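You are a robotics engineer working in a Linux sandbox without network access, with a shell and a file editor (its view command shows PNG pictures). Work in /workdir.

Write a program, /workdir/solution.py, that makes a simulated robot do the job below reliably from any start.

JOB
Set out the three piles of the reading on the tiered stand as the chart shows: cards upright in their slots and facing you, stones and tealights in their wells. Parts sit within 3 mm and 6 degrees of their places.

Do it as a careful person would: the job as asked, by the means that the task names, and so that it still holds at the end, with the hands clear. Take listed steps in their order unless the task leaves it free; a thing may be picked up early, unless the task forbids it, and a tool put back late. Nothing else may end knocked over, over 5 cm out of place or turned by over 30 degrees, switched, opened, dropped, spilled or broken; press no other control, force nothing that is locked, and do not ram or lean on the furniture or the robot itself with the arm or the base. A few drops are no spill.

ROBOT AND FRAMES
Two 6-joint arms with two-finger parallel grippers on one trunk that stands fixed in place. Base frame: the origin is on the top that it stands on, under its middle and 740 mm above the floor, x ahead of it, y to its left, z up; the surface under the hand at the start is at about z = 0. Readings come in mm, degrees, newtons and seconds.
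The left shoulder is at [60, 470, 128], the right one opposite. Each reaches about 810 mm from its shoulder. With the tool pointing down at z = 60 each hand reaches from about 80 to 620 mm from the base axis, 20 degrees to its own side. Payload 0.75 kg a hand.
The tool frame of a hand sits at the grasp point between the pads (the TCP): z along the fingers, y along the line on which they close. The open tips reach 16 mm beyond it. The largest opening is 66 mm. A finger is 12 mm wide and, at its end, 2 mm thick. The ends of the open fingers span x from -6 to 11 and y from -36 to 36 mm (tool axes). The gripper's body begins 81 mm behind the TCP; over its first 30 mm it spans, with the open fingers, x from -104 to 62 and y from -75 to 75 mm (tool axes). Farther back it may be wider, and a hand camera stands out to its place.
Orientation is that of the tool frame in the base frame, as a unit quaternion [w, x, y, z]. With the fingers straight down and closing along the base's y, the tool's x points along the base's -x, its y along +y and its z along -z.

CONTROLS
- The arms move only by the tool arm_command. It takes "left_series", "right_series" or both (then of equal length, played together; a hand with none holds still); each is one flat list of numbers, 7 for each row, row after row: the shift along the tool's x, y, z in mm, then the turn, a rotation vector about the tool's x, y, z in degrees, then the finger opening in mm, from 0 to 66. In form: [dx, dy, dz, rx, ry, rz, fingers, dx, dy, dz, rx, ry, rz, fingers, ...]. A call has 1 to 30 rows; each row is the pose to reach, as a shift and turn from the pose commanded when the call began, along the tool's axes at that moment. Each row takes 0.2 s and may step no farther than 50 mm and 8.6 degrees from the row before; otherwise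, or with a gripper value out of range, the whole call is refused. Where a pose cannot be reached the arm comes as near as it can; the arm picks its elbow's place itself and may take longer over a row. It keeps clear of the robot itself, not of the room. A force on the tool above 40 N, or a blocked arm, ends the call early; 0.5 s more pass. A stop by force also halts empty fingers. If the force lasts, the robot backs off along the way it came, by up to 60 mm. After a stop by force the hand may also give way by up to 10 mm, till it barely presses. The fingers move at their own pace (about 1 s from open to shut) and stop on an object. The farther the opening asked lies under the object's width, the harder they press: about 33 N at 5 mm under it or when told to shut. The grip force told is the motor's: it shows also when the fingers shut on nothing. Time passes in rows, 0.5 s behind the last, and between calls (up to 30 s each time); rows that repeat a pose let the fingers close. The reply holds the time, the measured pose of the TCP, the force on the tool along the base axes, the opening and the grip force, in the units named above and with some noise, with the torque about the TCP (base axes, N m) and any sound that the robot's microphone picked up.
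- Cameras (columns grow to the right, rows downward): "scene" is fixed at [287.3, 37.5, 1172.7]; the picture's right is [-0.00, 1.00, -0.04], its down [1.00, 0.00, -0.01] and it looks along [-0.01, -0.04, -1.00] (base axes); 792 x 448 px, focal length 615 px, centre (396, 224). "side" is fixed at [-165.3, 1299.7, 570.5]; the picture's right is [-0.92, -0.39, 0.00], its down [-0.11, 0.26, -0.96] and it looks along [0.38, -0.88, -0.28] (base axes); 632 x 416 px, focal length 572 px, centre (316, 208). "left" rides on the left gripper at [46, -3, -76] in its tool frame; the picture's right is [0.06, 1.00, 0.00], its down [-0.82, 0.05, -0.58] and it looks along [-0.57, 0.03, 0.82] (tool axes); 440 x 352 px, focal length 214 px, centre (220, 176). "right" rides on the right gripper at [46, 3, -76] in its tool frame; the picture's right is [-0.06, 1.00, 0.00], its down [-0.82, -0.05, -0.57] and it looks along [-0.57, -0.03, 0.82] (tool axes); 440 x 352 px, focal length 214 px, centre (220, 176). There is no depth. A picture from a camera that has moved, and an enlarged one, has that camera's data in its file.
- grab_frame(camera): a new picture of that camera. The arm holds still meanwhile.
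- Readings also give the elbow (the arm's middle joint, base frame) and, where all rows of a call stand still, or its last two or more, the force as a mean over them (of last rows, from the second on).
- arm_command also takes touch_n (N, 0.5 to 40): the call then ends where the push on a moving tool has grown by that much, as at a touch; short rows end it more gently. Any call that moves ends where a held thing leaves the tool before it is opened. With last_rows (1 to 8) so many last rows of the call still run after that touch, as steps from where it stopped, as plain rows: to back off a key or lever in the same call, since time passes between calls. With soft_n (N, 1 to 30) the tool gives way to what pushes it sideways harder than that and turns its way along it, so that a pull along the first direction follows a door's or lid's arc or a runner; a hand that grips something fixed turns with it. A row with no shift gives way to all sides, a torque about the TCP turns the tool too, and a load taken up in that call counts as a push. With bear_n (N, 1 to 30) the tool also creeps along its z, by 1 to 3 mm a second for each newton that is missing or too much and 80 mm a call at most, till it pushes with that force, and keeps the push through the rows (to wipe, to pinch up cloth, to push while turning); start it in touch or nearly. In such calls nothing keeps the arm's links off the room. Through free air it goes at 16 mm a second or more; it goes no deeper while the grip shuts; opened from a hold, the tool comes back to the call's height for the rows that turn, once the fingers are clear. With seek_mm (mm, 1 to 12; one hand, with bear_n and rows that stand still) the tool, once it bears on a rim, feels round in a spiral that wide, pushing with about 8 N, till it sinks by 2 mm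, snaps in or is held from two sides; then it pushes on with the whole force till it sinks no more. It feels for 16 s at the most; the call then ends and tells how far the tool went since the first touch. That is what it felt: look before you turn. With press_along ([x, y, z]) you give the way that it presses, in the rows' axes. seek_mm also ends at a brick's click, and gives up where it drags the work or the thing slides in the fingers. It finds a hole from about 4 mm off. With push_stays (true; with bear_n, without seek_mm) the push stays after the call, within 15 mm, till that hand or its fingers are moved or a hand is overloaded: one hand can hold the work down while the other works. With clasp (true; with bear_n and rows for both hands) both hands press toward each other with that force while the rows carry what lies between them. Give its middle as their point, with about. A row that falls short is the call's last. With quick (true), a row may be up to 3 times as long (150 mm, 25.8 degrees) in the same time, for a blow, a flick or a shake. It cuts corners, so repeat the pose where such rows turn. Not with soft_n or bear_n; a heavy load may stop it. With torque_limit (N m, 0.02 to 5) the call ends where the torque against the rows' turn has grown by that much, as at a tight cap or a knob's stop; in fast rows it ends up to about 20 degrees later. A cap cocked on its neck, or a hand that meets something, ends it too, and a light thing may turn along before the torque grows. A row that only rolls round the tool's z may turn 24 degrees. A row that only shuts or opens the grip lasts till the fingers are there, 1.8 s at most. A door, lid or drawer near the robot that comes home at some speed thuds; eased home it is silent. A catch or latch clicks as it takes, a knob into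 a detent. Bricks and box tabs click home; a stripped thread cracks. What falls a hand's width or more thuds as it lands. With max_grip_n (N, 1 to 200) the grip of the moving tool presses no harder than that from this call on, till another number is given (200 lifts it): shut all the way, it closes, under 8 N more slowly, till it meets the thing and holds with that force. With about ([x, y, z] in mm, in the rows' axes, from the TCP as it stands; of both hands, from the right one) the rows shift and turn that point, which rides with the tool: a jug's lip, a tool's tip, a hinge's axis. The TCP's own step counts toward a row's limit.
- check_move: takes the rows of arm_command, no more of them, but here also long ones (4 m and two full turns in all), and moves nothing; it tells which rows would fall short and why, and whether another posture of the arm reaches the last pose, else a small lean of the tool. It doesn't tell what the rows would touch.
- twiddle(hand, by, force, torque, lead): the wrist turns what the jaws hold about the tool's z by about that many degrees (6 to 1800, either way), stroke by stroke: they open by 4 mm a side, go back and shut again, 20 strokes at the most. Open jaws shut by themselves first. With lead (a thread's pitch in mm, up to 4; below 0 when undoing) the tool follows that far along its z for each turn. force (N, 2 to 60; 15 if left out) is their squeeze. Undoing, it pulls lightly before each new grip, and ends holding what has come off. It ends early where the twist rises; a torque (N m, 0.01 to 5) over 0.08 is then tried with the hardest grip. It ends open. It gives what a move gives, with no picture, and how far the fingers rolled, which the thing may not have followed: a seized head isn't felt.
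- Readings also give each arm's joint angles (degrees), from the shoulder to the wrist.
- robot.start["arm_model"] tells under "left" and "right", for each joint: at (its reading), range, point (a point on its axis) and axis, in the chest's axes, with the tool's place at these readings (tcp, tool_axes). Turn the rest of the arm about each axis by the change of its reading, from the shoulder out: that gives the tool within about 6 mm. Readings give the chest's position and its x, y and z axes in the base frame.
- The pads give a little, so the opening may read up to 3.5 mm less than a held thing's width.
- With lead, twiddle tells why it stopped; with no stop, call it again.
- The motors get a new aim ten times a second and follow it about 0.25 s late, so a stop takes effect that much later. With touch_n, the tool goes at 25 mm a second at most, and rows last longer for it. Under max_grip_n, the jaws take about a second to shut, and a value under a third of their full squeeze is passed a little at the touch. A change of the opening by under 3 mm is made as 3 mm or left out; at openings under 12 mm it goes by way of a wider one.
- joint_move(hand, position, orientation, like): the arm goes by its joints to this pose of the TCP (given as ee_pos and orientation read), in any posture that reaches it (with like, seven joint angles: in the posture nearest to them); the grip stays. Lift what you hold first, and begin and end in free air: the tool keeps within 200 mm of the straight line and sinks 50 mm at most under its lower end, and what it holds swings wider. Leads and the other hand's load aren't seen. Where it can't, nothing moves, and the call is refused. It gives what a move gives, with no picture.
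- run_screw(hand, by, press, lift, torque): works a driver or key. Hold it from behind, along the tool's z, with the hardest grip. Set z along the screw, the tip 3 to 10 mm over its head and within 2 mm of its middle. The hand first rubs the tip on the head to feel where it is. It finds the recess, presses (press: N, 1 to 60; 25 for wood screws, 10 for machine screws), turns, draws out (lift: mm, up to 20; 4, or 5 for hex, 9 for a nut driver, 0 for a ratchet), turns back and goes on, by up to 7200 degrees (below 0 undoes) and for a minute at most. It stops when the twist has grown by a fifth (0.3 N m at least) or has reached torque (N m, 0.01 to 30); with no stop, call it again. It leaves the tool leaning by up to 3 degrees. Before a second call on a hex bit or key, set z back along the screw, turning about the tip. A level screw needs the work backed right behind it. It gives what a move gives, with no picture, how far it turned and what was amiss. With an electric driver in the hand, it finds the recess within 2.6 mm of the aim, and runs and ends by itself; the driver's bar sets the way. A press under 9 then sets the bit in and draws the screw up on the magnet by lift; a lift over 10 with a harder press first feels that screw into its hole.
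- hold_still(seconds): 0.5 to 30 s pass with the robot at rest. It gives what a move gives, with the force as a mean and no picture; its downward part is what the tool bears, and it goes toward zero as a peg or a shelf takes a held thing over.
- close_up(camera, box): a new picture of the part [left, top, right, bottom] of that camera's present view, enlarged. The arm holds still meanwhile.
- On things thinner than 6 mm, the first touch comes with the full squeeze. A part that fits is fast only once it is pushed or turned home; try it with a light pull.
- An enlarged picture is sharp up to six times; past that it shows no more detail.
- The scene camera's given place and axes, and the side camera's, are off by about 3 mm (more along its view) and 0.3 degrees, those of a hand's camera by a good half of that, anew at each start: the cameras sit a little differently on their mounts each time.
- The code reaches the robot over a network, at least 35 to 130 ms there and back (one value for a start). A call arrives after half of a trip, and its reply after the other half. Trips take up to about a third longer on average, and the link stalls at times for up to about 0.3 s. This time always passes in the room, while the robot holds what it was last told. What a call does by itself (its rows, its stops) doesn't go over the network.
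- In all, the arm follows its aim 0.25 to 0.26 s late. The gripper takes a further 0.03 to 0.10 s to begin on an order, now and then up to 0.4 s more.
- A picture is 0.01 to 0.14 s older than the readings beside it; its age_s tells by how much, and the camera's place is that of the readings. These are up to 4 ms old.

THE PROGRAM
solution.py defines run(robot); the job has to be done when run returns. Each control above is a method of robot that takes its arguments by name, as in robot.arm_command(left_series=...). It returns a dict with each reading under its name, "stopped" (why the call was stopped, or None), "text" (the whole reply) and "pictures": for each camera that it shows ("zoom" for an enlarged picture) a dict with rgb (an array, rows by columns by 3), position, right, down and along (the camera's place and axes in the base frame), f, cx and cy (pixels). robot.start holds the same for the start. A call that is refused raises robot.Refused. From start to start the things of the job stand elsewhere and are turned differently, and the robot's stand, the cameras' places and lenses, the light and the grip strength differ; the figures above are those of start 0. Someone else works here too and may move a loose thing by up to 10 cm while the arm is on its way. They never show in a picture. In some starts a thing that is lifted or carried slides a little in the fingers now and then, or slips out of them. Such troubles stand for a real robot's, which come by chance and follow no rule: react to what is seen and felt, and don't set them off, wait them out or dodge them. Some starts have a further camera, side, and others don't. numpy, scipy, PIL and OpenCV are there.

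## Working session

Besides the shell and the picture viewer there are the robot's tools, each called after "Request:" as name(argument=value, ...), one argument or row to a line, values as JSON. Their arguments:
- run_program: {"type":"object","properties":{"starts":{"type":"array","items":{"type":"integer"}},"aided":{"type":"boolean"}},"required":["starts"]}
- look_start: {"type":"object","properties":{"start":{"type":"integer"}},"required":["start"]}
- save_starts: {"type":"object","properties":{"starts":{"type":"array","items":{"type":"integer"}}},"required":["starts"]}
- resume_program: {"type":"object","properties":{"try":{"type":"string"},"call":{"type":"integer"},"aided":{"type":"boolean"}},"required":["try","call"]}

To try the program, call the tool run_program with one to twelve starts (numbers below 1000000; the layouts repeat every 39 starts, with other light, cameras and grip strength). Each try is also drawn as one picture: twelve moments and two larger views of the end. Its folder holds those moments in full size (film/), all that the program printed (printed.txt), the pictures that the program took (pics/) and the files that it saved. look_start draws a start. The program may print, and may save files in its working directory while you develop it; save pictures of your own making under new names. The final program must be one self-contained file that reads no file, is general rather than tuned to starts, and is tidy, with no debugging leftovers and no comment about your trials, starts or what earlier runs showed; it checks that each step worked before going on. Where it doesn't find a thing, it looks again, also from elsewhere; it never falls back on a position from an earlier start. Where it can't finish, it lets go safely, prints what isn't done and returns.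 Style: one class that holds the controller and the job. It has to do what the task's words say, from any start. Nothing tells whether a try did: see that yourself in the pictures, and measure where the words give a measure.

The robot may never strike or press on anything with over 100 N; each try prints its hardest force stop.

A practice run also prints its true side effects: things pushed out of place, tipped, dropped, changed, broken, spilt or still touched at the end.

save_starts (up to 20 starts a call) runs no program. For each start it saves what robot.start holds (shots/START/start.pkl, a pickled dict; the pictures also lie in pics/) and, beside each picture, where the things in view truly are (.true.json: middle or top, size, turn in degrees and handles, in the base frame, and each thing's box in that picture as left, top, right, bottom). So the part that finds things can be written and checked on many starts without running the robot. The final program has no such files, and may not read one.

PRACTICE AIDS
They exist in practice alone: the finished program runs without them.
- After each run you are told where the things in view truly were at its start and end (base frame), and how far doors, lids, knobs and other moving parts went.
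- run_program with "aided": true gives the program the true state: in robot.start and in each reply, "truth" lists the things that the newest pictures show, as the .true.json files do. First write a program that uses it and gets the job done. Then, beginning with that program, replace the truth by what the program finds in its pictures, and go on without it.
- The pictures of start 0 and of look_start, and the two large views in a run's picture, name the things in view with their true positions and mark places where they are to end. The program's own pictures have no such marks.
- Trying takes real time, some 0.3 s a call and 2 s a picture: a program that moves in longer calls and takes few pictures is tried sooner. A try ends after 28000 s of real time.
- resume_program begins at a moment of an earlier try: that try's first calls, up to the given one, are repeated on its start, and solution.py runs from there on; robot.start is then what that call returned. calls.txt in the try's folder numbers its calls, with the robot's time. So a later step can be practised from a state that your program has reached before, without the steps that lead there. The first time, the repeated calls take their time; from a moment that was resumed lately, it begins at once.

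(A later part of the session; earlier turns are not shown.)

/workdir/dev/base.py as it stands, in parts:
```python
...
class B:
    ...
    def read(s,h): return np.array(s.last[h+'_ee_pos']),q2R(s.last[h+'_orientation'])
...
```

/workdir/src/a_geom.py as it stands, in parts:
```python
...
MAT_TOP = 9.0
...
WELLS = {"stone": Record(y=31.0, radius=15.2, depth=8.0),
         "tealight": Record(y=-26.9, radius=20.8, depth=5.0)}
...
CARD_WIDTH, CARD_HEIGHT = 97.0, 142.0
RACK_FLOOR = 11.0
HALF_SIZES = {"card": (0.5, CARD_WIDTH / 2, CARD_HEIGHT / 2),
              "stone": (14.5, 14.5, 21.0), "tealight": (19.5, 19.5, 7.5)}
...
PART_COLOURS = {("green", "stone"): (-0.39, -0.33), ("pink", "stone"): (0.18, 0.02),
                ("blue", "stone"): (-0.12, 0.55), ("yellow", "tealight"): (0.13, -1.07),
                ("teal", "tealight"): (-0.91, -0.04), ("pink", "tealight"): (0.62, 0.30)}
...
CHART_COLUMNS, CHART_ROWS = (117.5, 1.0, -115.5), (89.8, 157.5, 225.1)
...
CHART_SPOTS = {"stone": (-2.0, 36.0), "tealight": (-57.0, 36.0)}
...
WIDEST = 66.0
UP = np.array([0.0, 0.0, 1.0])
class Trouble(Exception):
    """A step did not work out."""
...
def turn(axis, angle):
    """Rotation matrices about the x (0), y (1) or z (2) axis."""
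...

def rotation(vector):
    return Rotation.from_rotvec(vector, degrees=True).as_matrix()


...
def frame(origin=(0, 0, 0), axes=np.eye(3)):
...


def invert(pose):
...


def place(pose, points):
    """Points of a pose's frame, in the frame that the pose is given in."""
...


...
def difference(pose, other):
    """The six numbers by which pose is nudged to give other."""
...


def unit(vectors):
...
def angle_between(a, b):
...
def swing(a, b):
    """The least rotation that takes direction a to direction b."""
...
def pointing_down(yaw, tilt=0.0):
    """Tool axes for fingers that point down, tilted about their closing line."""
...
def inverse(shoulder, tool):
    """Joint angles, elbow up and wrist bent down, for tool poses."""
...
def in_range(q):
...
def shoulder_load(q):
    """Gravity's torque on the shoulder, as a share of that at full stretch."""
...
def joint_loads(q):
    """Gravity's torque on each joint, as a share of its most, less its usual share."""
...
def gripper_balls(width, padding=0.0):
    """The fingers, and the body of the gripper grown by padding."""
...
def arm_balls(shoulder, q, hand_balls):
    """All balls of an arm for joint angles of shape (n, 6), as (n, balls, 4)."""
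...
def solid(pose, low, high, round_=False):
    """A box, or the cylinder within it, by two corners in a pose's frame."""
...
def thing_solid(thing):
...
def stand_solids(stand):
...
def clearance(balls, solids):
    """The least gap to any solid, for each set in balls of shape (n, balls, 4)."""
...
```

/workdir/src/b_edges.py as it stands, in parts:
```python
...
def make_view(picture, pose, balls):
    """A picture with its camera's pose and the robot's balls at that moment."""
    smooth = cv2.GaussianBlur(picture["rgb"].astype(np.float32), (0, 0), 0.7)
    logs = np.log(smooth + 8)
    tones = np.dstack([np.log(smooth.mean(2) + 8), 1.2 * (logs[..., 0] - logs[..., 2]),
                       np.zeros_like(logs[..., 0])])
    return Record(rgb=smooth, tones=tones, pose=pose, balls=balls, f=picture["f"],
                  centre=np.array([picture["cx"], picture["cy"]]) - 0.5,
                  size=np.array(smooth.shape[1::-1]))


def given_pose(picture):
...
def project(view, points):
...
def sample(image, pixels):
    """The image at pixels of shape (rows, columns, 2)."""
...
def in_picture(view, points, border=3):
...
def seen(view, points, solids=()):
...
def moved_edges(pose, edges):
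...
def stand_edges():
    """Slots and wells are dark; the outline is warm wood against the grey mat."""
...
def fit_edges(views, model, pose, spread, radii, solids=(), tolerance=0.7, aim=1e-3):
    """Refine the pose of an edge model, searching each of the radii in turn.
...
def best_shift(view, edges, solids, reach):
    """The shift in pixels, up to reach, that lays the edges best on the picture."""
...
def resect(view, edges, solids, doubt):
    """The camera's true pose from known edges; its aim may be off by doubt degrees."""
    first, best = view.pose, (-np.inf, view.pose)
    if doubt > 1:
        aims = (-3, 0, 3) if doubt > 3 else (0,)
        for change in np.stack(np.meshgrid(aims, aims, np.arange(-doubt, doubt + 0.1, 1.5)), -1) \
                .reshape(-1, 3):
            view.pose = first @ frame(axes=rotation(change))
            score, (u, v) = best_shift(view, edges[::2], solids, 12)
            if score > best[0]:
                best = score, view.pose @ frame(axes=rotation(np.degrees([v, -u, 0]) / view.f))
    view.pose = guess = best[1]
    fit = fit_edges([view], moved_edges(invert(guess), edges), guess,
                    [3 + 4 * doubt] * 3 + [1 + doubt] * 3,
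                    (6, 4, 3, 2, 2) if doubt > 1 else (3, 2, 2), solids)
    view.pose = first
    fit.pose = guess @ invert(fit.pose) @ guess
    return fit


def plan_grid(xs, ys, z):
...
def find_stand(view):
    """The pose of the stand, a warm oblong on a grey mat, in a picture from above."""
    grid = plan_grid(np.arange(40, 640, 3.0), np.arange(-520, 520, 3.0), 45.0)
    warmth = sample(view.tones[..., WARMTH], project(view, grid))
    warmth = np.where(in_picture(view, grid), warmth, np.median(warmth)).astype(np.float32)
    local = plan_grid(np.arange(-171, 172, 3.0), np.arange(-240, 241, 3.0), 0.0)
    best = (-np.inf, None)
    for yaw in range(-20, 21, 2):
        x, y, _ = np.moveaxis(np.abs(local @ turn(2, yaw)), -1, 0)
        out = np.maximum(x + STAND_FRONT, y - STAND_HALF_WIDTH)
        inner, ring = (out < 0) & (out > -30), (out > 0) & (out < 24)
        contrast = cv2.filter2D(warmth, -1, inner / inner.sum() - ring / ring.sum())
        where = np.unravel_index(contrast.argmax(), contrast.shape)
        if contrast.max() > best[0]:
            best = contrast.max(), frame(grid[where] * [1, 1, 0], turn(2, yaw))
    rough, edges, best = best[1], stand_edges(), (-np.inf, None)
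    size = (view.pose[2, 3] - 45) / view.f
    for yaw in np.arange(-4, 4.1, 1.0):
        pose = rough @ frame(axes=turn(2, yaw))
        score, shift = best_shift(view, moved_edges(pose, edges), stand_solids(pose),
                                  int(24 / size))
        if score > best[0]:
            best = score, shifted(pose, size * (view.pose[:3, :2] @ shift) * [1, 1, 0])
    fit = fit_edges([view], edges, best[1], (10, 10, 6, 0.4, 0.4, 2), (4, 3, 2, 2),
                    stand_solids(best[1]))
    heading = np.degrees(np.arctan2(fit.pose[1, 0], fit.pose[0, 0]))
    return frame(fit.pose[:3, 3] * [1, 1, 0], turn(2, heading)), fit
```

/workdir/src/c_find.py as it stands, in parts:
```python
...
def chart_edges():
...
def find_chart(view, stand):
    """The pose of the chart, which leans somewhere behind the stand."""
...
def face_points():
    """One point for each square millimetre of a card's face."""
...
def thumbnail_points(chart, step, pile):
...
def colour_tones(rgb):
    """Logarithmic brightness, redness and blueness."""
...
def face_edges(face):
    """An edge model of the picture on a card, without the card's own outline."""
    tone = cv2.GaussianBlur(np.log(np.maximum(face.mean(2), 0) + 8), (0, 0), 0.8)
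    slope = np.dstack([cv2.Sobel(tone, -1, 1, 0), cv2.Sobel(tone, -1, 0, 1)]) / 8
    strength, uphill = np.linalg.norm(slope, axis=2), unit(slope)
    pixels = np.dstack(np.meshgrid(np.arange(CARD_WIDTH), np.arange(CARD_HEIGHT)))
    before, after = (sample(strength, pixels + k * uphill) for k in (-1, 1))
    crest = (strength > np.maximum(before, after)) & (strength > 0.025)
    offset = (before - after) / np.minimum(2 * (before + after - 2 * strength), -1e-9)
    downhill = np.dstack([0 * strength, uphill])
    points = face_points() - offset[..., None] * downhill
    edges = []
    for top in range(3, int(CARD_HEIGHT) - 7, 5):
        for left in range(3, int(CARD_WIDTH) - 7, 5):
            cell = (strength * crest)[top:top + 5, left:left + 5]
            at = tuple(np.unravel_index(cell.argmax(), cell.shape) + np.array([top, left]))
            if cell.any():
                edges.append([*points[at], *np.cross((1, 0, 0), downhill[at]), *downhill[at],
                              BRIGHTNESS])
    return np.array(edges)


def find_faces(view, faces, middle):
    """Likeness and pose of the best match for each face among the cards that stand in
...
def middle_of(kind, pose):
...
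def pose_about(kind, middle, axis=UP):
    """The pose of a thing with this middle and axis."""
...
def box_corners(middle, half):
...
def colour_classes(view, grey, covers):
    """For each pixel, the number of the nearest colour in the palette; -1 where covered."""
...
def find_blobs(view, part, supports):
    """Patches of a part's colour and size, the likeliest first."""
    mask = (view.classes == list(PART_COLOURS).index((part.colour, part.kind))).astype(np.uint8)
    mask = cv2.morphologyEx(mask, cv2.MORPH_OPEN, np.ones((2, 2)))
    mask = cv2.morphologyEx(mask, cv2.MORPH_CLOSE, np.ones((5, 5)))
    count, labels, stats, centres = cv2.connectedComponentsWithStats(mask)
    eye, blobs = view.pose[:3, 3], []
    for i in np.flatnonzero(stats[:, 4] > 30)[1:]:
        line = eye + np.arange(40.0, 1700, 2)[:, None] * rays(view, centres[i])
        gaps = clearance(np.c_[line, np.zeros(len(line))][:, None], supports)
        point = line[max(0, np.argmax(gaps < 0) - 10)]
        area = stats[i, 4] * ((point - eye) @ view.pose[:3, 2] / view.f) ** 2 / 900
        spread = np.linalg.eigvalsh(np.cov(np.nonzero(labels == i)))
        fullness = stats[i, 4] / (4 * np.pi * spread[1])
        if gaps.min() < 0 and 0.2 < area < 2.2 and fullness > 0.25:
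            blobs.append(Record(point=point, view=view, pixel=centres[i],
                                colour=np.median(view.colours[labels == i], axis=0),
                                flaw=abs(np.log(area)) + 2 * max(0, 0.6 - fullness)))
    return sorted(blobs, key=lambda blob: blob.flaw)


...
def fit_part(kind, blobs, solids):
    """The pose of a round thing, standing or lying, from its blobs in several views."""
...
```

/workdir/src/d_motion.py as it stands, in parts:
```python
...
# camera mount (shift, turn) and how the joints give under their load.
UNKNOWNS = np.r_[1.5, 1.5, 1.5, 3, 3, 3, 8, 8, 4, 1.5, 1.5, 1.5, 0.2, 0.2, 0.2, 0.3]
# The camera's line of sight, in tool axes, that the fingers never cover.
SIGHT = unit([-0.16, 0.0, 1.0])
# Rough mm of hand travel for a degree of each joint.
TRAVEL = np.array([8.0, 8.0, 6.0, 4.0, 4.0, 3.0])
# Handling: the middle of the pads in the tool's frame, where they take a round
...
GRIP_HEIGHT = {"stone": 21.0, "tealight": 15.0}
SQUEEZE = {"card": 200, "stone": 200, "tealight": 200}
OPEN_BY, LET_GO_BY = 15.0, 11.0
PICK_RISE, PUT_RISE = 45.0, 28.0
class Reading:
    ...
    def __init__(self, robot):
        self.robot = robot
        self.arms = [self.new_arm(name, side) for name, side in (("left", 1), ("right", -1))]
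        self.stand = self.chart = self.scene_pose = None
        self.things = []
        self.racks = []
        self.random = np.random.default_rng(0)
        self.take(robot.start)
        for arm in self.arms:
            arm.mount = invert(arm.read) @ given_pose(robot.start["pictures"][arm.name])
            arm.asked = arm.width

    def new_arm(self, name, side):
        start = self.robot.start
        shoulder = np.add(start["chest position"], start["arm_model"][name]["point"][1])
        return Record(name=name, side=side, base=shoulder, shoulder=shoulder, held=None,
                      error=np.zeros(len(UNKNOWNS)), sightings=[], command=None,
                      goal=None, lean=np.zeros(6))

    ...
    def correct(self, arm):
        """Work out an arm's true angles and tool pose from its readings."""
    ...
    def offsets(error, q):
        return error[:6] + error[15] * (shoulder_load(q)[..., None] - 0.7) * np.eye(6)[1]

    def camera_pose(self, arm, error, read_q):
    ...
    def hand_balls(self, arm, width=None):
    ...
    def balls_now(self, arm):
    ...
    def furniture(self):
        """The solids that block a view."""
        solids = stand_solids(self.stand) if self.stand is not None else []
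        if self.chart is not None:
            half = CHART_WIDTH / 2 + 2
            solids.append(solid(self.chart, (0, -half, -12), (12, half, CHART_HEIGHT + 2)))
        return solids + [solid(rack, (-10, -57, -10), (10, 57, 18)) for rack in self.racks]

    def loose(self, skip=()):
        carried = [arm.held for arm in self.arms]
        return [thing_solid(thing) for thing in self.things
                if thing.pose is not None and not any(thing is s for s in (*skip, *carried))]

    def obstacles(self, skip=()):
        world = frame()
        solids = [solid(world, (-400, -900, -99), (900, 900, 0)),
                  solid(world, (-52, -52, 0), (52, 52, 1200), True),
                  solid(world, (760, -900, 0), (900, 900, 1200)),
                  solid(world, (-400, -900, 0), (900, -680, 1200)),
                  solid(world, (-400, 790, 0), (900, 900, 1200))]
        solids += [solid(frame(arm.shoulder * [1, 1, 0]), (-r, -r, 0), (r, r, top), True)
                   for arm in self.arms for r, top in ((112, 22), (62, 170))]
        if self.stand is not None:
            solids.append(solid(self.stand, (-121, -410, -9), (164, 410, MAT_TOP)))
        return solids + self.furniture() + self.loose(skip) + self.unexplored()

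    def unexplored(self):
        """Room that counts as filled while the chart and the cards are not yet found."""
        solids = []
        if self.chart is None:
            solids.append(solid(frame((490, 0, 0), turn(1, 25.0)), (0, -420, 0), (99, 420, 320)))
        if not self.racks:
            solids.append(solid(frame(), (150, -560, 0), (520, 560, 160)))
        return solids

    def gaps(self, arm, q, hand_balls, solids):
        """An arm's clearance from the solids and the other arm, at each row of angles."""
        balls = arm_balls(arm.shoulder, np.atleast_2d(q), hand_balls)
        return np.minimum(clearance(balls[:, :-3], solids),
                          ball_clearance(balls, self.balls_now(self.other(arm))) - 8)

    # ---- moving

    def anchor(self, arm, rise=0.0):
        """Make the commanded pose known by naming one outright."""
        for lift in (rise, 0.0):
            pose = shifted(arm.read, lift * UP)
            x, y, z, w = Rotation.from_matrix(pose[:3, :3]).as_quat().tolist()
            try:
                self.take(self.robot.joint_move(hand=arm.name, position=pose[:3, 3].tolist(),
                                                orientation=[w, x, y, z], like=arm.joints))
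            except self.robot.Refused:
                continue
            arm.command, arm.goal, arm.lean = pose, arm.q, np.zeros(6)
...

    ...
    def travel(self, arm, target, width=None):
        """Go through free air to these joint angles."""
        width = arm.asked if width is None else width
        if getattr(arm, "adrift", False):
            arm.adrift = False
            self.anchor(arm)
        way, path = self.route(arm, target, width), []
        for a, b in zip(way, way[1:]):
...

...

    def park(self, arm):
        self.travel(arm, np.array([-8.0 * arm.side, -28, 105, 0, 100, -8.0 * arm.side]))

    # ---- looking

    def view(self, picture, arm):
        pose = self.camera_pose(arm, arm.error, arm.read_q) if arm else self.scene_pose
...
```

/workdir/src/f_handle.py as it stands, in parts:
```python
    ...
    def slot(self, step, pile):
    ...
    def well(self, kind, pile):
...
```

View /workdir/view/a.png

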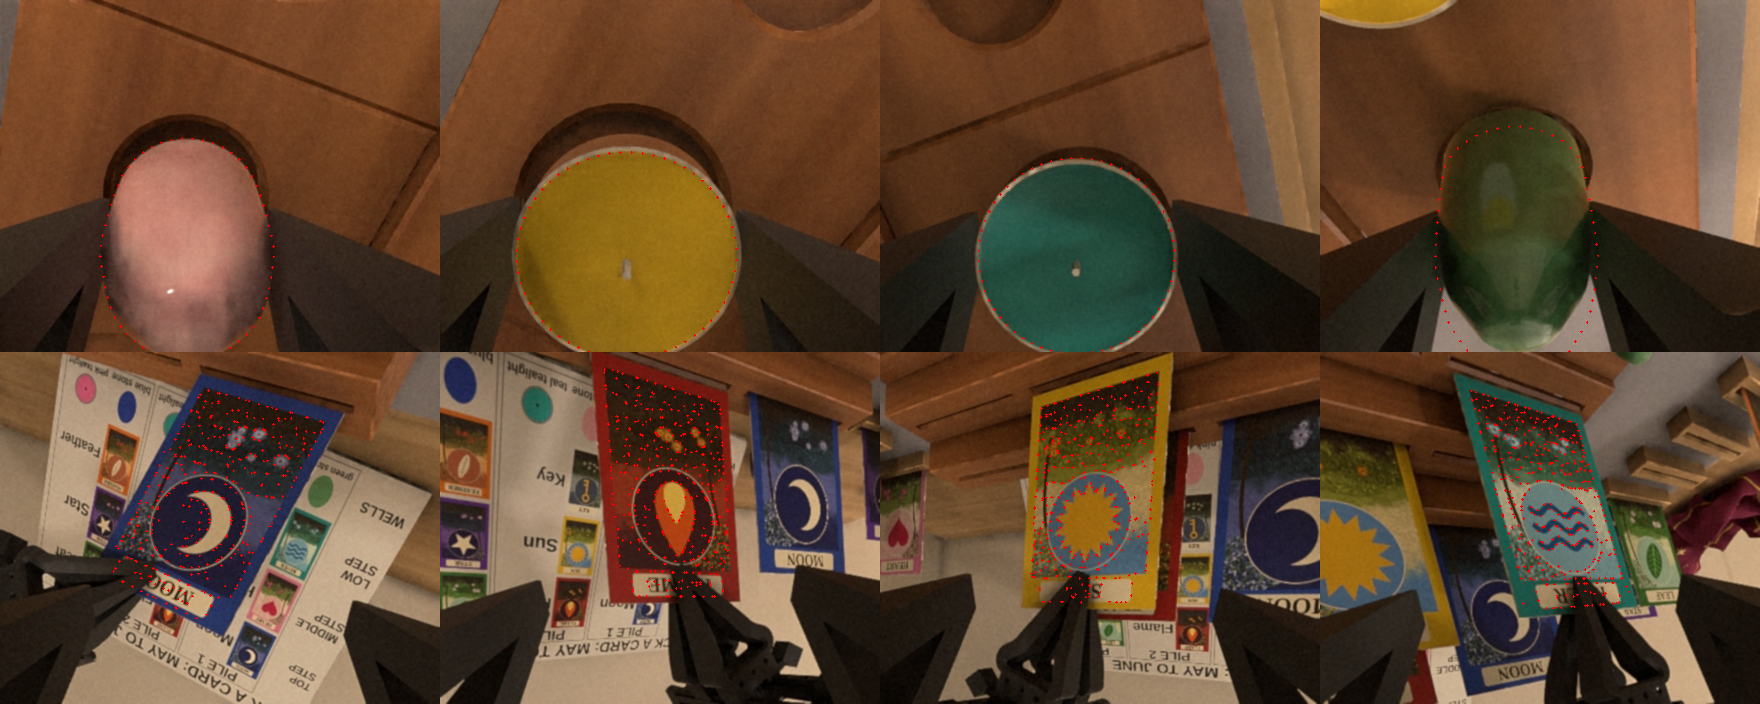

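```bash
cd /workdir; python3 - <<'E'
s=open('src/b_edges.py').read()
s=s.replace('''                    [3 + 4 * doubt] * 3 + [1 + doubt] * 3,
                    (6, 4, 3, 2, 2) if doubt > 1 else (3, 2, 2), solids)''','''                    [6 * doubt] * 3 + [1.2 * doubt] * 3,
                    (6, 4, 3, 2, 2) if doubt > 1 else (3 * view.zoom, 3, 2, 2), solids)''')
s=s.replace('''    return Record(rgb=smooth, tones=tones, pose=pose, balls=balls, f=picture["f"],
                  centre''','''    return Record(rgb=smooth, tones=tones, pose=pose, balls=balls, f=picture["f"], zoom=1.0,
                  centre''')
open('src/b_edges.py','w').write(s)

s=open('src/c_find.py').read()
s=s.replace('''    points = face_points() - offset[..., None] * downhill
''','''    middle = CARD_HEIGHT / 2 * UP
    points = (face_points() - offset[..., None] * downhill - middle) * PRINT_SCALE + middle
    points[..., 0] = -HALF_SIZES["card"][0]
''')
s=s.replace("for i in np.flatnonzero(stats[:, 4] > 30)[1:]:","for i in 1 + np.flatnonzero(stats[1:, 4] > 30):")
open('src/c_find.py','w').write(s)
s=open('src/a_geom.py').read()
s=s.replace('RACK_FLOOR = 11.0\n','RACK_FLOOR, RACK_DEPTH = 11.0, 18.0\nPRINT_SCALE = np.array([1.0, 0.99, 0.99])\n')
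s=s.replace('''def rotation(vector):''','''def heading(pose):
    return np.degrees(np.arctan2(pose[1, 0], pose[0, 0]))


def rotation(vector):''')
open('src/a_geom.py','w').write(s)
s=open('src/b_edges.py').read()
s=s.replace('''    heading = np.degrees(np.arctan2(fit.pose[1, 0], fit.pose[0, 0]))
    return frame(fit.pose[:3, 3] * [1, 1, 0], turn(2, heading)), fit''','''    return frame(fit.pose[:3, 3] * [1, 1, 0], turn(2, heading(fit.pose))), fit''')
open('src/b_edges.py','w').write(s)

s=open('src/d_motion.py').read()
s=s.replace('''UNKNOWNS = np.r_[1.5, 1.5, 1.5, 3, 3, 3, 8, 8, 4, 1.5, 1.5, 1.5, 0.2, 0.2, 0.2, 0.3]
# The camera's line of sight, in tool axes, that the fingers never cover.
SIGHT = unit([-0.16, 0.0, 1.0])
''','''UNKNOWNS = np.r_[1.5, 1.5, 1.5, 3, 3, 3, 8, 8, 4, 1.5, 1.5, 1.5, 0.2, 0.2, 0.2,
                 0.01, 0.35, 0.3, 0.2, 0.2, 0.01]
# Lines of sight of a hand's camera, in tool axes: over the open fingers, and between them.
SIGHTS = unit([(-0.16, 0.0, 1.0), (-0.36, 0.0, 1.0)])
''')
s=s.replace('''        return error[:6] + error[15] * (shoulder_load(q)[..., None] - 0.7) * np.eye(6)[1]''','''        return error[:6] + error[15:] * joint_loads(q)''')
s=s.replace('''SQUEEZE = {"card": 200, "stone": 200, "tealight": 200}
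''','')
s=s.replace('''        self.things = []
        self.racks = []
''','''        self.things, self.racks, self.greys = [], [], {}
''')
s=s.replace('''goal=None, lean=np.zeros(6))''','''goal=None, lean=np.zeros(6), adrift=True)''')
s=s.replace('''        if getattr(arm, "adrift", False):
            arm.adrift = False
            self.anchor(arm)
''','''        if arm.adrift:
            self.anchor(arm)
''')
s=s.replace('''        """Make the commanded pose known by naming one outright."""
''','''        """Make the commanded pose known by naming one outright."""
        arm.adrift = False
''')
s=s.replace('''        return solids + [solid(rack, (-10, -57, -10), (10, 57, 18)) for rack in self.racks]''','''        return solids + [solid(rack, (-10, -57, -10), (10, 57, RACK_DEPTH)) for rack in self.racks]''')
a=s.index('    def loose(');b=s.index('    def gaps(')
s=s[:a]+'''    def loose(self, skip=()):
        carried = [arm.held for arm in self.arms]
        return [thing_solid(thing) for thing in self.things
                if thing.pose is not None and not any(thing is s for s in (*skip, *carried))]

    def blockers(self, skip=()):
        return self.furniture() + self.loose(skip)

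    def ground(self):
        """The table and the mat on it."""
        solids = [solid(frame(), (-400, -900, -99), (900, 900, 0))]
        if self.stand is not None:
            solids.append(solid(self.stand, (-121, -410, -9), (164, 410, MAT_TOP)))
        return solids

    def obstacles(self, skip=()):
        world = frame()
        solids = [solid(world, (-52, -52, 0), (52, 52, 1200), True),
                  solid(world, (760, -900, 0), (900, 900, 1200)),
                  solid(world, (-400, -900, 0), (900, -680, 1200)),
                  solid(world, (-400, 790, 0), (900, 900, 1200))]
        solids += [solid(frame(arm.shoulder * [1, 1, 0]), (-r, -r, 0), (r, r, top), True)
                   for arm in self.arms for r, top in ((112, 22), (62, 170))]
        return solids + self.ground() + self.blockers(skip) + self.unexplored(skip)

    def unexplored(self, wanted):
        """Room that counts as filled: the table's far ends, unless a wanted thing lies
        there, and wherever the chart and the cards may be while they are not yet found."""
        solids = []
        if self.chart is None:
            solids.append(solid(frame((490, 0, 0), turn(1, 25.0)), (0, -420, 0), (99, 420, 320)))
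        if not self.surveyed:
            return solids + [solid(frame(), (150, -560, 0), (520, 560, 160))]
        for side in (-1, 1):
            end = solid(self.stand @ frame((160, side * 660, 0)), (-160, -140, 0), (160, 140, 72))
            spots = [[(*thing.pose[:3, 3], 30)] for thing in wanted if thing.pose is not None]
            if not spots or clearance(np.array(spots), [end]).min() > 0:
                solids.append(end)
        return solids

'''+s[b:]
s=s.replace('''        self.random = np''','''        self.surveyed = False
        self.random = np''')
a=s.index('    def park(');
s=s[:a]+'''    def park(self, arm):
        rest = np.array([-8.0 * arm.side, -28, 105, 0, 100, -8.0 * arm.side])
        if np.abs(arm.q - rest).max() > 6:
            self.travel(arm, rest)

'''
open('src/d_motion.py','w').write(s)
E
cat > src/e_look.py <<'E'
    # ---- looking

    def view(self, picture, arm):
        pose = self.camera_pose(arm, arm.error, arm.read_q) if arm else self.scene_pose
        balls = [arm_balls(a.shoulder, a.q[None], gripper_balls(a.width))[0] for a in self.arms]
        view = make_view(picture, given_pose(picture) if pose is None else pose, np.vstack(balls))
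        view.camera = arm.name if arm else "scene"
        return view

    def look(self, arm=None):
        """A picture from an arm's camera, or else from the scene camera."""
        camera = arm.name if arm else "scene"
        return self.view(self.robot.grab_frame(camera=camera)["pictures"][camera], arm)

    def zoom(self, arm, points, most=6.0):
        """An enlarged picture of the part of a camera's view that holds these points."""
        camera = arm.name if arm else "scene"
        whole = self.view(self.robot.start["pictures"][camera], arm)
        pixels = np.clip(project(whole, np.asarray(points, float)), 0, whole.size)
        scale = np.clip((np.ptp(pixels, axis=0) / whole.size).max(), 1 / most, 1)
        size = np.ceil(scale * whole.size / 2) * 2
        corner = np.clip((pixels.min(0) + pixels.max(0) - size) // 2, 0, whole.size - size)
        box = np.r_[corner, corner + size].astype(int).tolist()
        view = self.view(self.robot.close_up(camera=camera, box=box)["pictures"]["zoom"], arm)
        view.zoom = view.f / whole.f
        return view

    def vantage(self, arm, points, wishes, distances, yaws=range(-180, 180, 30), skip=()):
        """Joint angles from which the camera has these points in plain view, or None.

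        wishes are directions to look in and distances how far off, the best first.
        """
        points = np.atleast_2d(points)
        rank, distance, yaw, aim = [a.ravel() for a in np.meshgrid(
            range(len(wishes)), np.array(distances, float), yaws, range(len(SIGHTS)))]
        sight = unit(wishes)[rank]
        axes = pointing_down(yaw)
        axes = swing((axes @ SIGHTS[aim, :, None])[..., 0], sight) @ axes
        eyes = (points.min(0) + points.max(0)) / 2 - distance[:, None] * sight
        tools = frame(eyes - axes @ arm.mount[:3, 3], axes)
        q = inverse(arm.shoulder, tools)
        cost = (np.minimum(0.4 * rank, 0.8 + 0.1 * rank) + np.abs(distance - distances[0]) / 80
                + np.linalg.norm((q - arm.q) * TRAVEL, axis=1) / 700 + 0.3 * aim
                + np.maximum(0, 45 - q[:, 2]) / 30)
        usable = np.flatnonzero(in_range(q))
        if len(usable):
            gaps = self.gaps(arm, q[usable], self.hand_balls(arm, WIDEST), self.obstacles())
            usable = usable[gaps > 16]
        view = self.view(self.robot.start["pictures"][arm.name], arm)
        blockers, others = self.blockers(skip), self.balls_now(self.other(arm))
        own, best = gripper_balls(WIDEST), (np.inf, None)
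        for i in usable[np.argsort(cost[usable])]:
            if cost[i] > best[0]:
                break
            view.pose = tools[i] @ arm.mount
            view.balls = np.vstack([others, np.c_[place(tools[i], own[:, :3]), own[:, 3]]])
            missed = 1 - (seen(view, points, blockers) & in_picture(view, points, 12)).mean()
            if missed < 0.7 and cost[i] + 12 * missed < best[0]:
                best = cost[i] + 12 * missed, q[i]
        return best[1]

    def face(self, arm, points, wishes, distances, **options):
        """Bring an arm's camera to where it sees these points; False if there is no way."""
        q = self.vantage(arm, points, wishes, distances, **options)
        if q is not None:
            self.travel(arm, q, WIDEST)
        return q is not None

    def ahead(self, *directions):
        """Directions of the stand's frame, in the base frame."""
        return np.array(directions, float) @ self.stand[:3, :3].T

    # ---- calibration

    def steady(self, view, doubt=0.25, also=()):
        """Correct a view's camera pose by what it shows of the stand."""
        fit = resect(view, moved_edges(self.stand, stand_edges()), self.blockers() + list(also),
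                     doubt)
        if fit.count >= 12 and fit.share > 0.45:
            view.pose = fit.pose
        return fit

    def sight_stand(self, arm):
        """Find the stand in the arm's picture and refine what is known of the arm."""
        view = self.look(arm)
        fit = self.steady(view, (7.5, 3, 3, 1.5, 1)[min(len(arm.sightings), 4)])
        if fit.count < 50 or fit.share < 0.5:
            return None
        slack = np.diag(np.square([0.2] * 3 + [0.05] * 3))
        spread = np.linalg.inv(fit.information / 2 + 1e-6 * np.eye(6)) + slack
        arm.sightings.append(Record(read_q=arm.read_q, pose=fit.pose,
                                    weight=np.linalg.cholesky(np.linalg.inv(spread)).T))

        def misses(error):
            parts = [s.weight @ difference(s.pose, self.camera_pose(arm, error, s.read_q))
                     for s in arm.sightings]
            return np.concatenate([part / (1 + part @ part / 40) ** 0.25 for part in parts]
                                  + [error / UNKNOWNS])

        before = arm.q
        arm.error = least_squares(misses, arm.error, x_scale=UNKNOWNS, max_nfev=25).x
        self.correct(arm)
        arm.goal = arm.goal + arm.q - before
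        return view

    def calibrate(self, arm):
        """Look at the stand from many postures, to learn where the arm truly is."""
        side, views = arm.side, []
        forth, across = self.ahead((1, 0, 0), (0, -side, 0))
        postures = [((-10, 60), 0.2 * across, 330, 0), ((0, 110), 0.1 * across, 270, -80),
                    ((0, 110), 0.3 * across, 270, 80), ((0, -60), 0.9 * across, 280, 90),
                    ((0, -20), 0.6 * across, 260, -90), ((0, 60), 0.7 * forth, 270, 0),
                    ((-30, 130), -0.3 * forth, 260, -30), ((-20, -90), 1.3 * across, 260, -90)]
        for attempt in range(2):
            for (x, y), slant, distance, yaw in postures:
                wishes = [slant + more * across - UP for more in (0, 0.2, 0.45, 0.8)]
                if self.face(arm, place(self.stand, (x, side * y, 70)), wishes,
                             distance + 25 * attempt + np.array([0, 30, 60]), yaws=[side * yaw]):
                    views.append(self.sight_stand(arm))
            views = [view for view in views if view is not None]
            if len(views) >= 6:
                break
        if len(views) < 4:
            raise Trouble(f"the {arm.name} camera cannot make out the stand")
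        self.learn_grey(views)

    def learn_grey(self, views):
        """Take a camera's colour cast from the grey mat."""
        points = plan_grid(np.arange(-108, 150, 8.0), np.arange(-280, 280, 8.0), MAT_TOP)
        points, solids = place(self.stand, points.reshape(-1, 3)), stand_solids(self.stand)
        points = points[clearance(np.c_[points, np.full(len(points), 6.0)][:, None], solids) > 0]
        colours = [sample(view.rgb, project(view, points)[None])[0][seen(view, points, solids)]
                   for view in views]
        self.greys[views[0].camera] = np.median(colour_tones(np.vstack(colours)), axis=0)[1:]

    # ---- the survey

    def survey(self):
        """Find the stand and the chart, read the chart, and find the cards and parts."""
        for arm in self.arms:
            self.anchor(arm, 30.0)
        for arm in self.arms:
            self.park(arm)
        self.find_furniture()
        for arm in self.arms:
            self.calibrate(arm)
            if not self.things:
                self.read_chart(arm)
            if self.things:
                self.find_cards(arm, arm.side, 0)
            self.park(arm)
        if not self.things:
            raise Trouble("the chart cannot be read")
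        for attempt in range(4):
            for arm in self.arms:
                if self.missing(cards=True):
                    self.find_cards(arm, arm.side if attempt < 3 else -arm.side, attempt)
                    self.park(arm)
        self.surveyed = True
        self.find_parts()

    def missing(self, cards):
        return [thing for thing in self.things
                if thing.pose is None and (thing.kind == "card") == cards]

    def find_furniture(self):
        for attempt in range(3):
            view = self.look()
            stand, fit = find_stand(view)
            view.pose = stand @ invert(fit.pose) @ view.pose
            chart = find_chart(view, stand)
            if fit.share > 0.55 and chart.share > 0.5:
                self.stand, self.chart, self.scene_pose = stand, chart.pose, view.pose
                self.learn_grey([view])
                return
            for arm in self.arms:
                self.travel(arm, arm.q + [6 * arm.side, -8, 0, 0, 0, 0])
        raise Trouble("the stand or the chart is not to be seen")

    def read_chart(self, arm):
        """Learn from the chart which card and which parts go where."""
        faces, spots = {}, {}
        for attempt in range(3):
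            for piles in ((0, 1, 2),) if attempt == 0 else ((0,), (1,), (2,)):
                if all((step, pile) in faces and (kind, pile) in spots
                       for pile in piles for step in range(3) for kind in WELLS):
                    continue
                ys = [CHART_COLUMNS[pile] + y for pile in piles for y in (24, -24)]
                points = place(self.chart, [(-2, y - 45 * (z < 50), z) for y in ys
                                            for z in (25, 60, 160, 260)])
                wishes = self.ahead(*[(1, -arm.side * k, -0.6 - 0.3 * attempt)
                                      for k in (0.2, 0.4, 0.6, 0.9)])
                if not self.face(arm, points, wishes, (380, 430, 480, 330)):
                    continue
                fit = fit_edges([self.look(arm)], chart_edges(), self.chart, (9, 9, 6, 1, 1, 2),
                                (12, 8, 6, 4, 3, 2), tolerance=1.0)
                if fit.share > 0.55:
                    self.chart = fit.pose
                    for pile in piles:
                        self.read_pile(arm, pile, faces, spots)
        if len(faces) < 9 or len(spots) < 6:
            return
        self.things = [Record(kind="card", name=f"the card for {STEP_NAMES[step]} of pile {pile + 1}",
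                              face=face, edges=face_edges(face), goal=self.slot(step, pile))
                       for (step, pile), face in faces.items()]
        for kind in WELLS:
            names = [key for key in PART_COLOURS if key[1] == kind]
            unlike = [[np.linalg.norm(spots[kind, pile] - PART_COLOURS[key]) for key in names]
                      for pile in range(3)]
            self.things += [Record(kind=kind, colour=names[i][0], goal=self.well(kind, pile),
                                   name=f"the {names[i][0]} {kind} of pile {pile + 1}")
                            for pile, i in zip(*linear_sum_assignment(unlike))]
        for thing in self.things:
            vars(thing).update(pose=None, exact=False, done=False, tries=0, false_leads=[])

    def read_pile(self, arm, pile, faces, spots):
        """Add the pictures of a pile's cards and the colours of its parts."""
        y = CHART_COLUMNS[pile]
        for low, high in ((20, 125), (122, 260)):
            view = self.zoom(arm, place(self.chart, box_corners((0, y - 22, (low + high) / 2),
                                                                (0, 50, (high - low) / 2))))
            fit = fit_edges([view], chart_edges(), self.chart, (2, 2, 2, 0.3, 0.2, 0.2),
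                            (2 * view.zoom, 4, 3), tolerance=1.2)
            for step in range(3):
                points = thumbnail_points(fit.pose, step, pile)
                if seen(view, points[::14, ::12].reshape(-1, 3)).all() and fit.share > 0.5:
                    faces[step, pile] = sample(view.rgb, project(view, points))
            for kind, (across, up) in CHART_SPOTS.items():
                ring = place(fit.pose, turn(0, np.arange(0, 360, 30))[:, :, 1] * 6
                             + (0, y + across, up))
                paper = place(fit.pose, [(0, y - 29 + k, up) for k in (-2, 0, 2)])
                if seen(view, np.vstack([ring, paper])).all():
                    spot, white = [np.median(colour_tones(sample(
                        view.rgb, project(view, points)[None])[0]), axis=0) for points in (ring, paper)]
                    spots[kind, pile] = (spot - white)[1:]

    def find_cards(self, arm, side, attempt):
        """Look for the missing cards in the holders on one side of the stand."""
        middle = self.stand @ frame(((35, -30, 90, 35)[attempt], side * 345, 0))
        points = place(middle, box_corners((0, 0, 135), (115, 55, 18)))
        slants = (0.3, 0.5, 0, -0.3, 0.8) if side == arm.side else (1.0, 1.3, 1.6)
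        wishes = self.ahead(*[(1, side * k, -1.3) for k in slants])
        if not self.face(arm, points, wishes, (330, 370, 290, 410, 460)):
            return
        view, cards = self.zoom(arm, points, 1.3), self.missing(cards=True)
        found = find_faces(view, [card.face for card in cards], middle)
        for i in np.argsort([-score for score, _ in found]):
            score, pose = found[i]
            taken = any(np.linalg.norm((rack - pose)[:3, 3] * [1, 0.2, 1]) < 14
                        for rack in self.racks)
            if score > 0.6 and not taken:
                cards[i].pose = pose
                fit = self.fit_card(view, cards[i], (5, 5, 0.5, 0.2, 0.7, 3))
                cards[i].pose = fit.pose if fit.share > 0.5 and score > 0.72 else None
                if cards[i].pose is not None:
                    self.racks.append(frame(fit.pose[:3, 3], turn(2, heading(fit.pose))))

    def fit_card(self, view, card, spread, pose=None, reach=8):
        """Fit the picture on a card's face to a view, starting near its supposed pose."""
        pose = card.pose if pose is None else pose
        solids = self.blockers([card])
        _, shift = best_shift(view, moved_edges(pose, card.edges), solids, reach)
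        view = Record(**{**vars(view), "centre": view.centre + shift})
        rough = fit_edges([view], card.edges, pose, np.maximum(spread, 1), (5, 3), solids, 0.9)
        return fit_edges([Record(**{**vars(view), "centre": view.centre - shift})], card.edges,
                         pose, spread, (3, 2, 2), solids, 0.9,
                         start=moved_to(view, rough.pose, shift))

    # ---- finding the stones and the tealights

    def blobs(self, view, part):
        if not hasattr(view, "classes"):
            covers = [place(card.pose, box_corners((0, 0, 80), (3, 52, 66)))
                      for card in self.things if card.kind == "card" and card.pose is not None]
            covers.append(place(self.chart, box_corners((0, 0, 162), (1, 214, 144))))
            view.classes = colour_classes(view, self.greys[view.camera], covers)
        return [blob for blob in find_blobs(view, part, self.ground() + stand_solids(self.stand))
                if all(np.linalg.norm(blob.point - lead) > 20 for lead in part.false_leads)]

    def spot_parts(self, view):
        """Give a rough place to each part that is missing or has been moved."""
        for part in self.things:
            if part.kind == "card" or any(part is arm.held for arm in self.arms):
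                continue
            blobs = self.blobs(view, part)
            if part.pose is not None:
                middle = middle_of(part.kind, part.pose)
                if any(np.linalg.norm(project(view, middle) - blob.pixel) * np.linalg.norm(
                        middle - view.pose[:3, 3]) / view.f < 12 for blob in blobs):
                    continue
                gone = seen(view, box_corners(middle + 6 * UP, 6), self.blockers([part])).all()
                blobs = [blob for blob in blobs if gone and blob.flaw < 0.8
                         and np.linalg.norm(blob.point - middle) < 150]
            if blobs and blobs[0].flaw < 1.2:
                part.pose = pose_about(part.kind, blobs[0].point)
                part.exact = part.done = False

    def find_parts(self):
        """Look over the table, from above and then by hand, till no part is missing."""
        self.spot_parts(self.look())
        tour = [(190, 120), (60, 245), (220, 320), (-130, 200), (60, 470), (-150, 30), (170, -20),
                (-60, 450)]
        for (x, y), arm in product(tour, self.arms):
            if not self.missing(cards=False):
                break
            self.park(self.other(arm))
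            wishes = self.ahead(*[(a, -arm.side * b, -1) for a, b in
                                  ((0, 0), (0.25, 0), (0, 0.3), (0.3, 0.4), (0.5, 0), (0, 0.8))])
            if self.face(arm, place(self.stand, box_corners((x, arm.side * y, 20), (60, 60, 0))),
                         wishes, (330, 290, 380)):
                self.spot_parts(self.look(arm))

    def close_views(self, arm, part):
        """Two enlarged views of a part and its neighbours, from well apart."""
        views = []
        for _ in range(3):
            middle = middle_of(part.kind, part.pose)
            wishes = [-UP] + [slant * axes[:, 0] - UP for slant in (0.35, 0.7, 1.1)
                              for axes in turn(2, np.arange(0, 360, 45))]
            wishes = [wish for wish in wishes
                      if all(angle_between(wish, middle - view.pose[:3, 3]) > 30 for view in views)]
            if len(views) == 2 or not self.face(arm, box_corners(middle + 4 * UP, 9), wishes,
                                                (200, 240, 290), skip=[part]):
                break
            view = self.zoom(arm, box_corners(middle, (50, 50, 10)), 2.3)
            self.spot_parts(view)
            if self.blob_at(view, part) is None:
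                self.spot_parts(self.look(arm))
            else:
                views.append(view)
        return views

    def blob_at(self, view, part):
        """The blob in a view that stands for a part at about its supposed place."""
        middle = middle_of(part.kind, part.pose)
        pixel, size = project(view, middle), np.linalg.norm(middle - view.pose[:3, 3]) / view.f
        return next((blob for blob in self.blobs(view, part)
                     if np.linalg.norm(blob.pixel - pixel) * size < 25), None)

    def measure_part(self, part):
        """Find a part's exact pose from close by, and its neighbours' too."""
        middle = middle_of(part.kind, part.pose)
        for arm in sorted(self.arms, key=lambda arm: np.linalg.norm(arm.shoulder - middle)):
            self.park(self.other(arm))
            views = self.close_views(arm, part)
            for other in self.things:
                if other.kind != "card" and other.pose is not None and (
                        other is part or not other.exact):
                    blobs = [self.blob_at(view, other) for view in views]
                    blobs = [blob for blob in blobs if blob is not None]
                    if len(blobs) == 2 or (blobs and other is part):
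                        fit = fit_part(other.kind, blobs, self.blockers([other]))
                        if fit.share > 0.45 and fit.count >= 22 * len(blobs):
                            other.pose, other.exact = self.settled(other.kind, fit.pose), True
            if part.exact:
                return
            if views:
                part.false_leads.append(middle_of(part.kind, part.pose))
                break
        part.pose = None
        raise Trouble(f"{part.name} is not where it seemed to be")

    def settled(self, kind, pose):
        """A measured pose, set true on the table or the mat where it nearly is."""
        middle, axis = middle_of(kind, pose), pose[:3, 2]
        if angle_between(axis, UP) < 7:
            axis, height = UP, HALF_SIZES[kind][2]
        elif kind == "stone" and abs(axis[2]) < 0.09:
            axis, height = axis * [1, 1, 0], HALF_SIZES[kind][0]
        else:
            return pose
        for level in (0, MAT_TOP):
            if abs(middle[2] - height - level) < 3.5:
                middle[2] = level + height
        return pose_about(kind, middle, axis)

E
```

```text
(no output)
```

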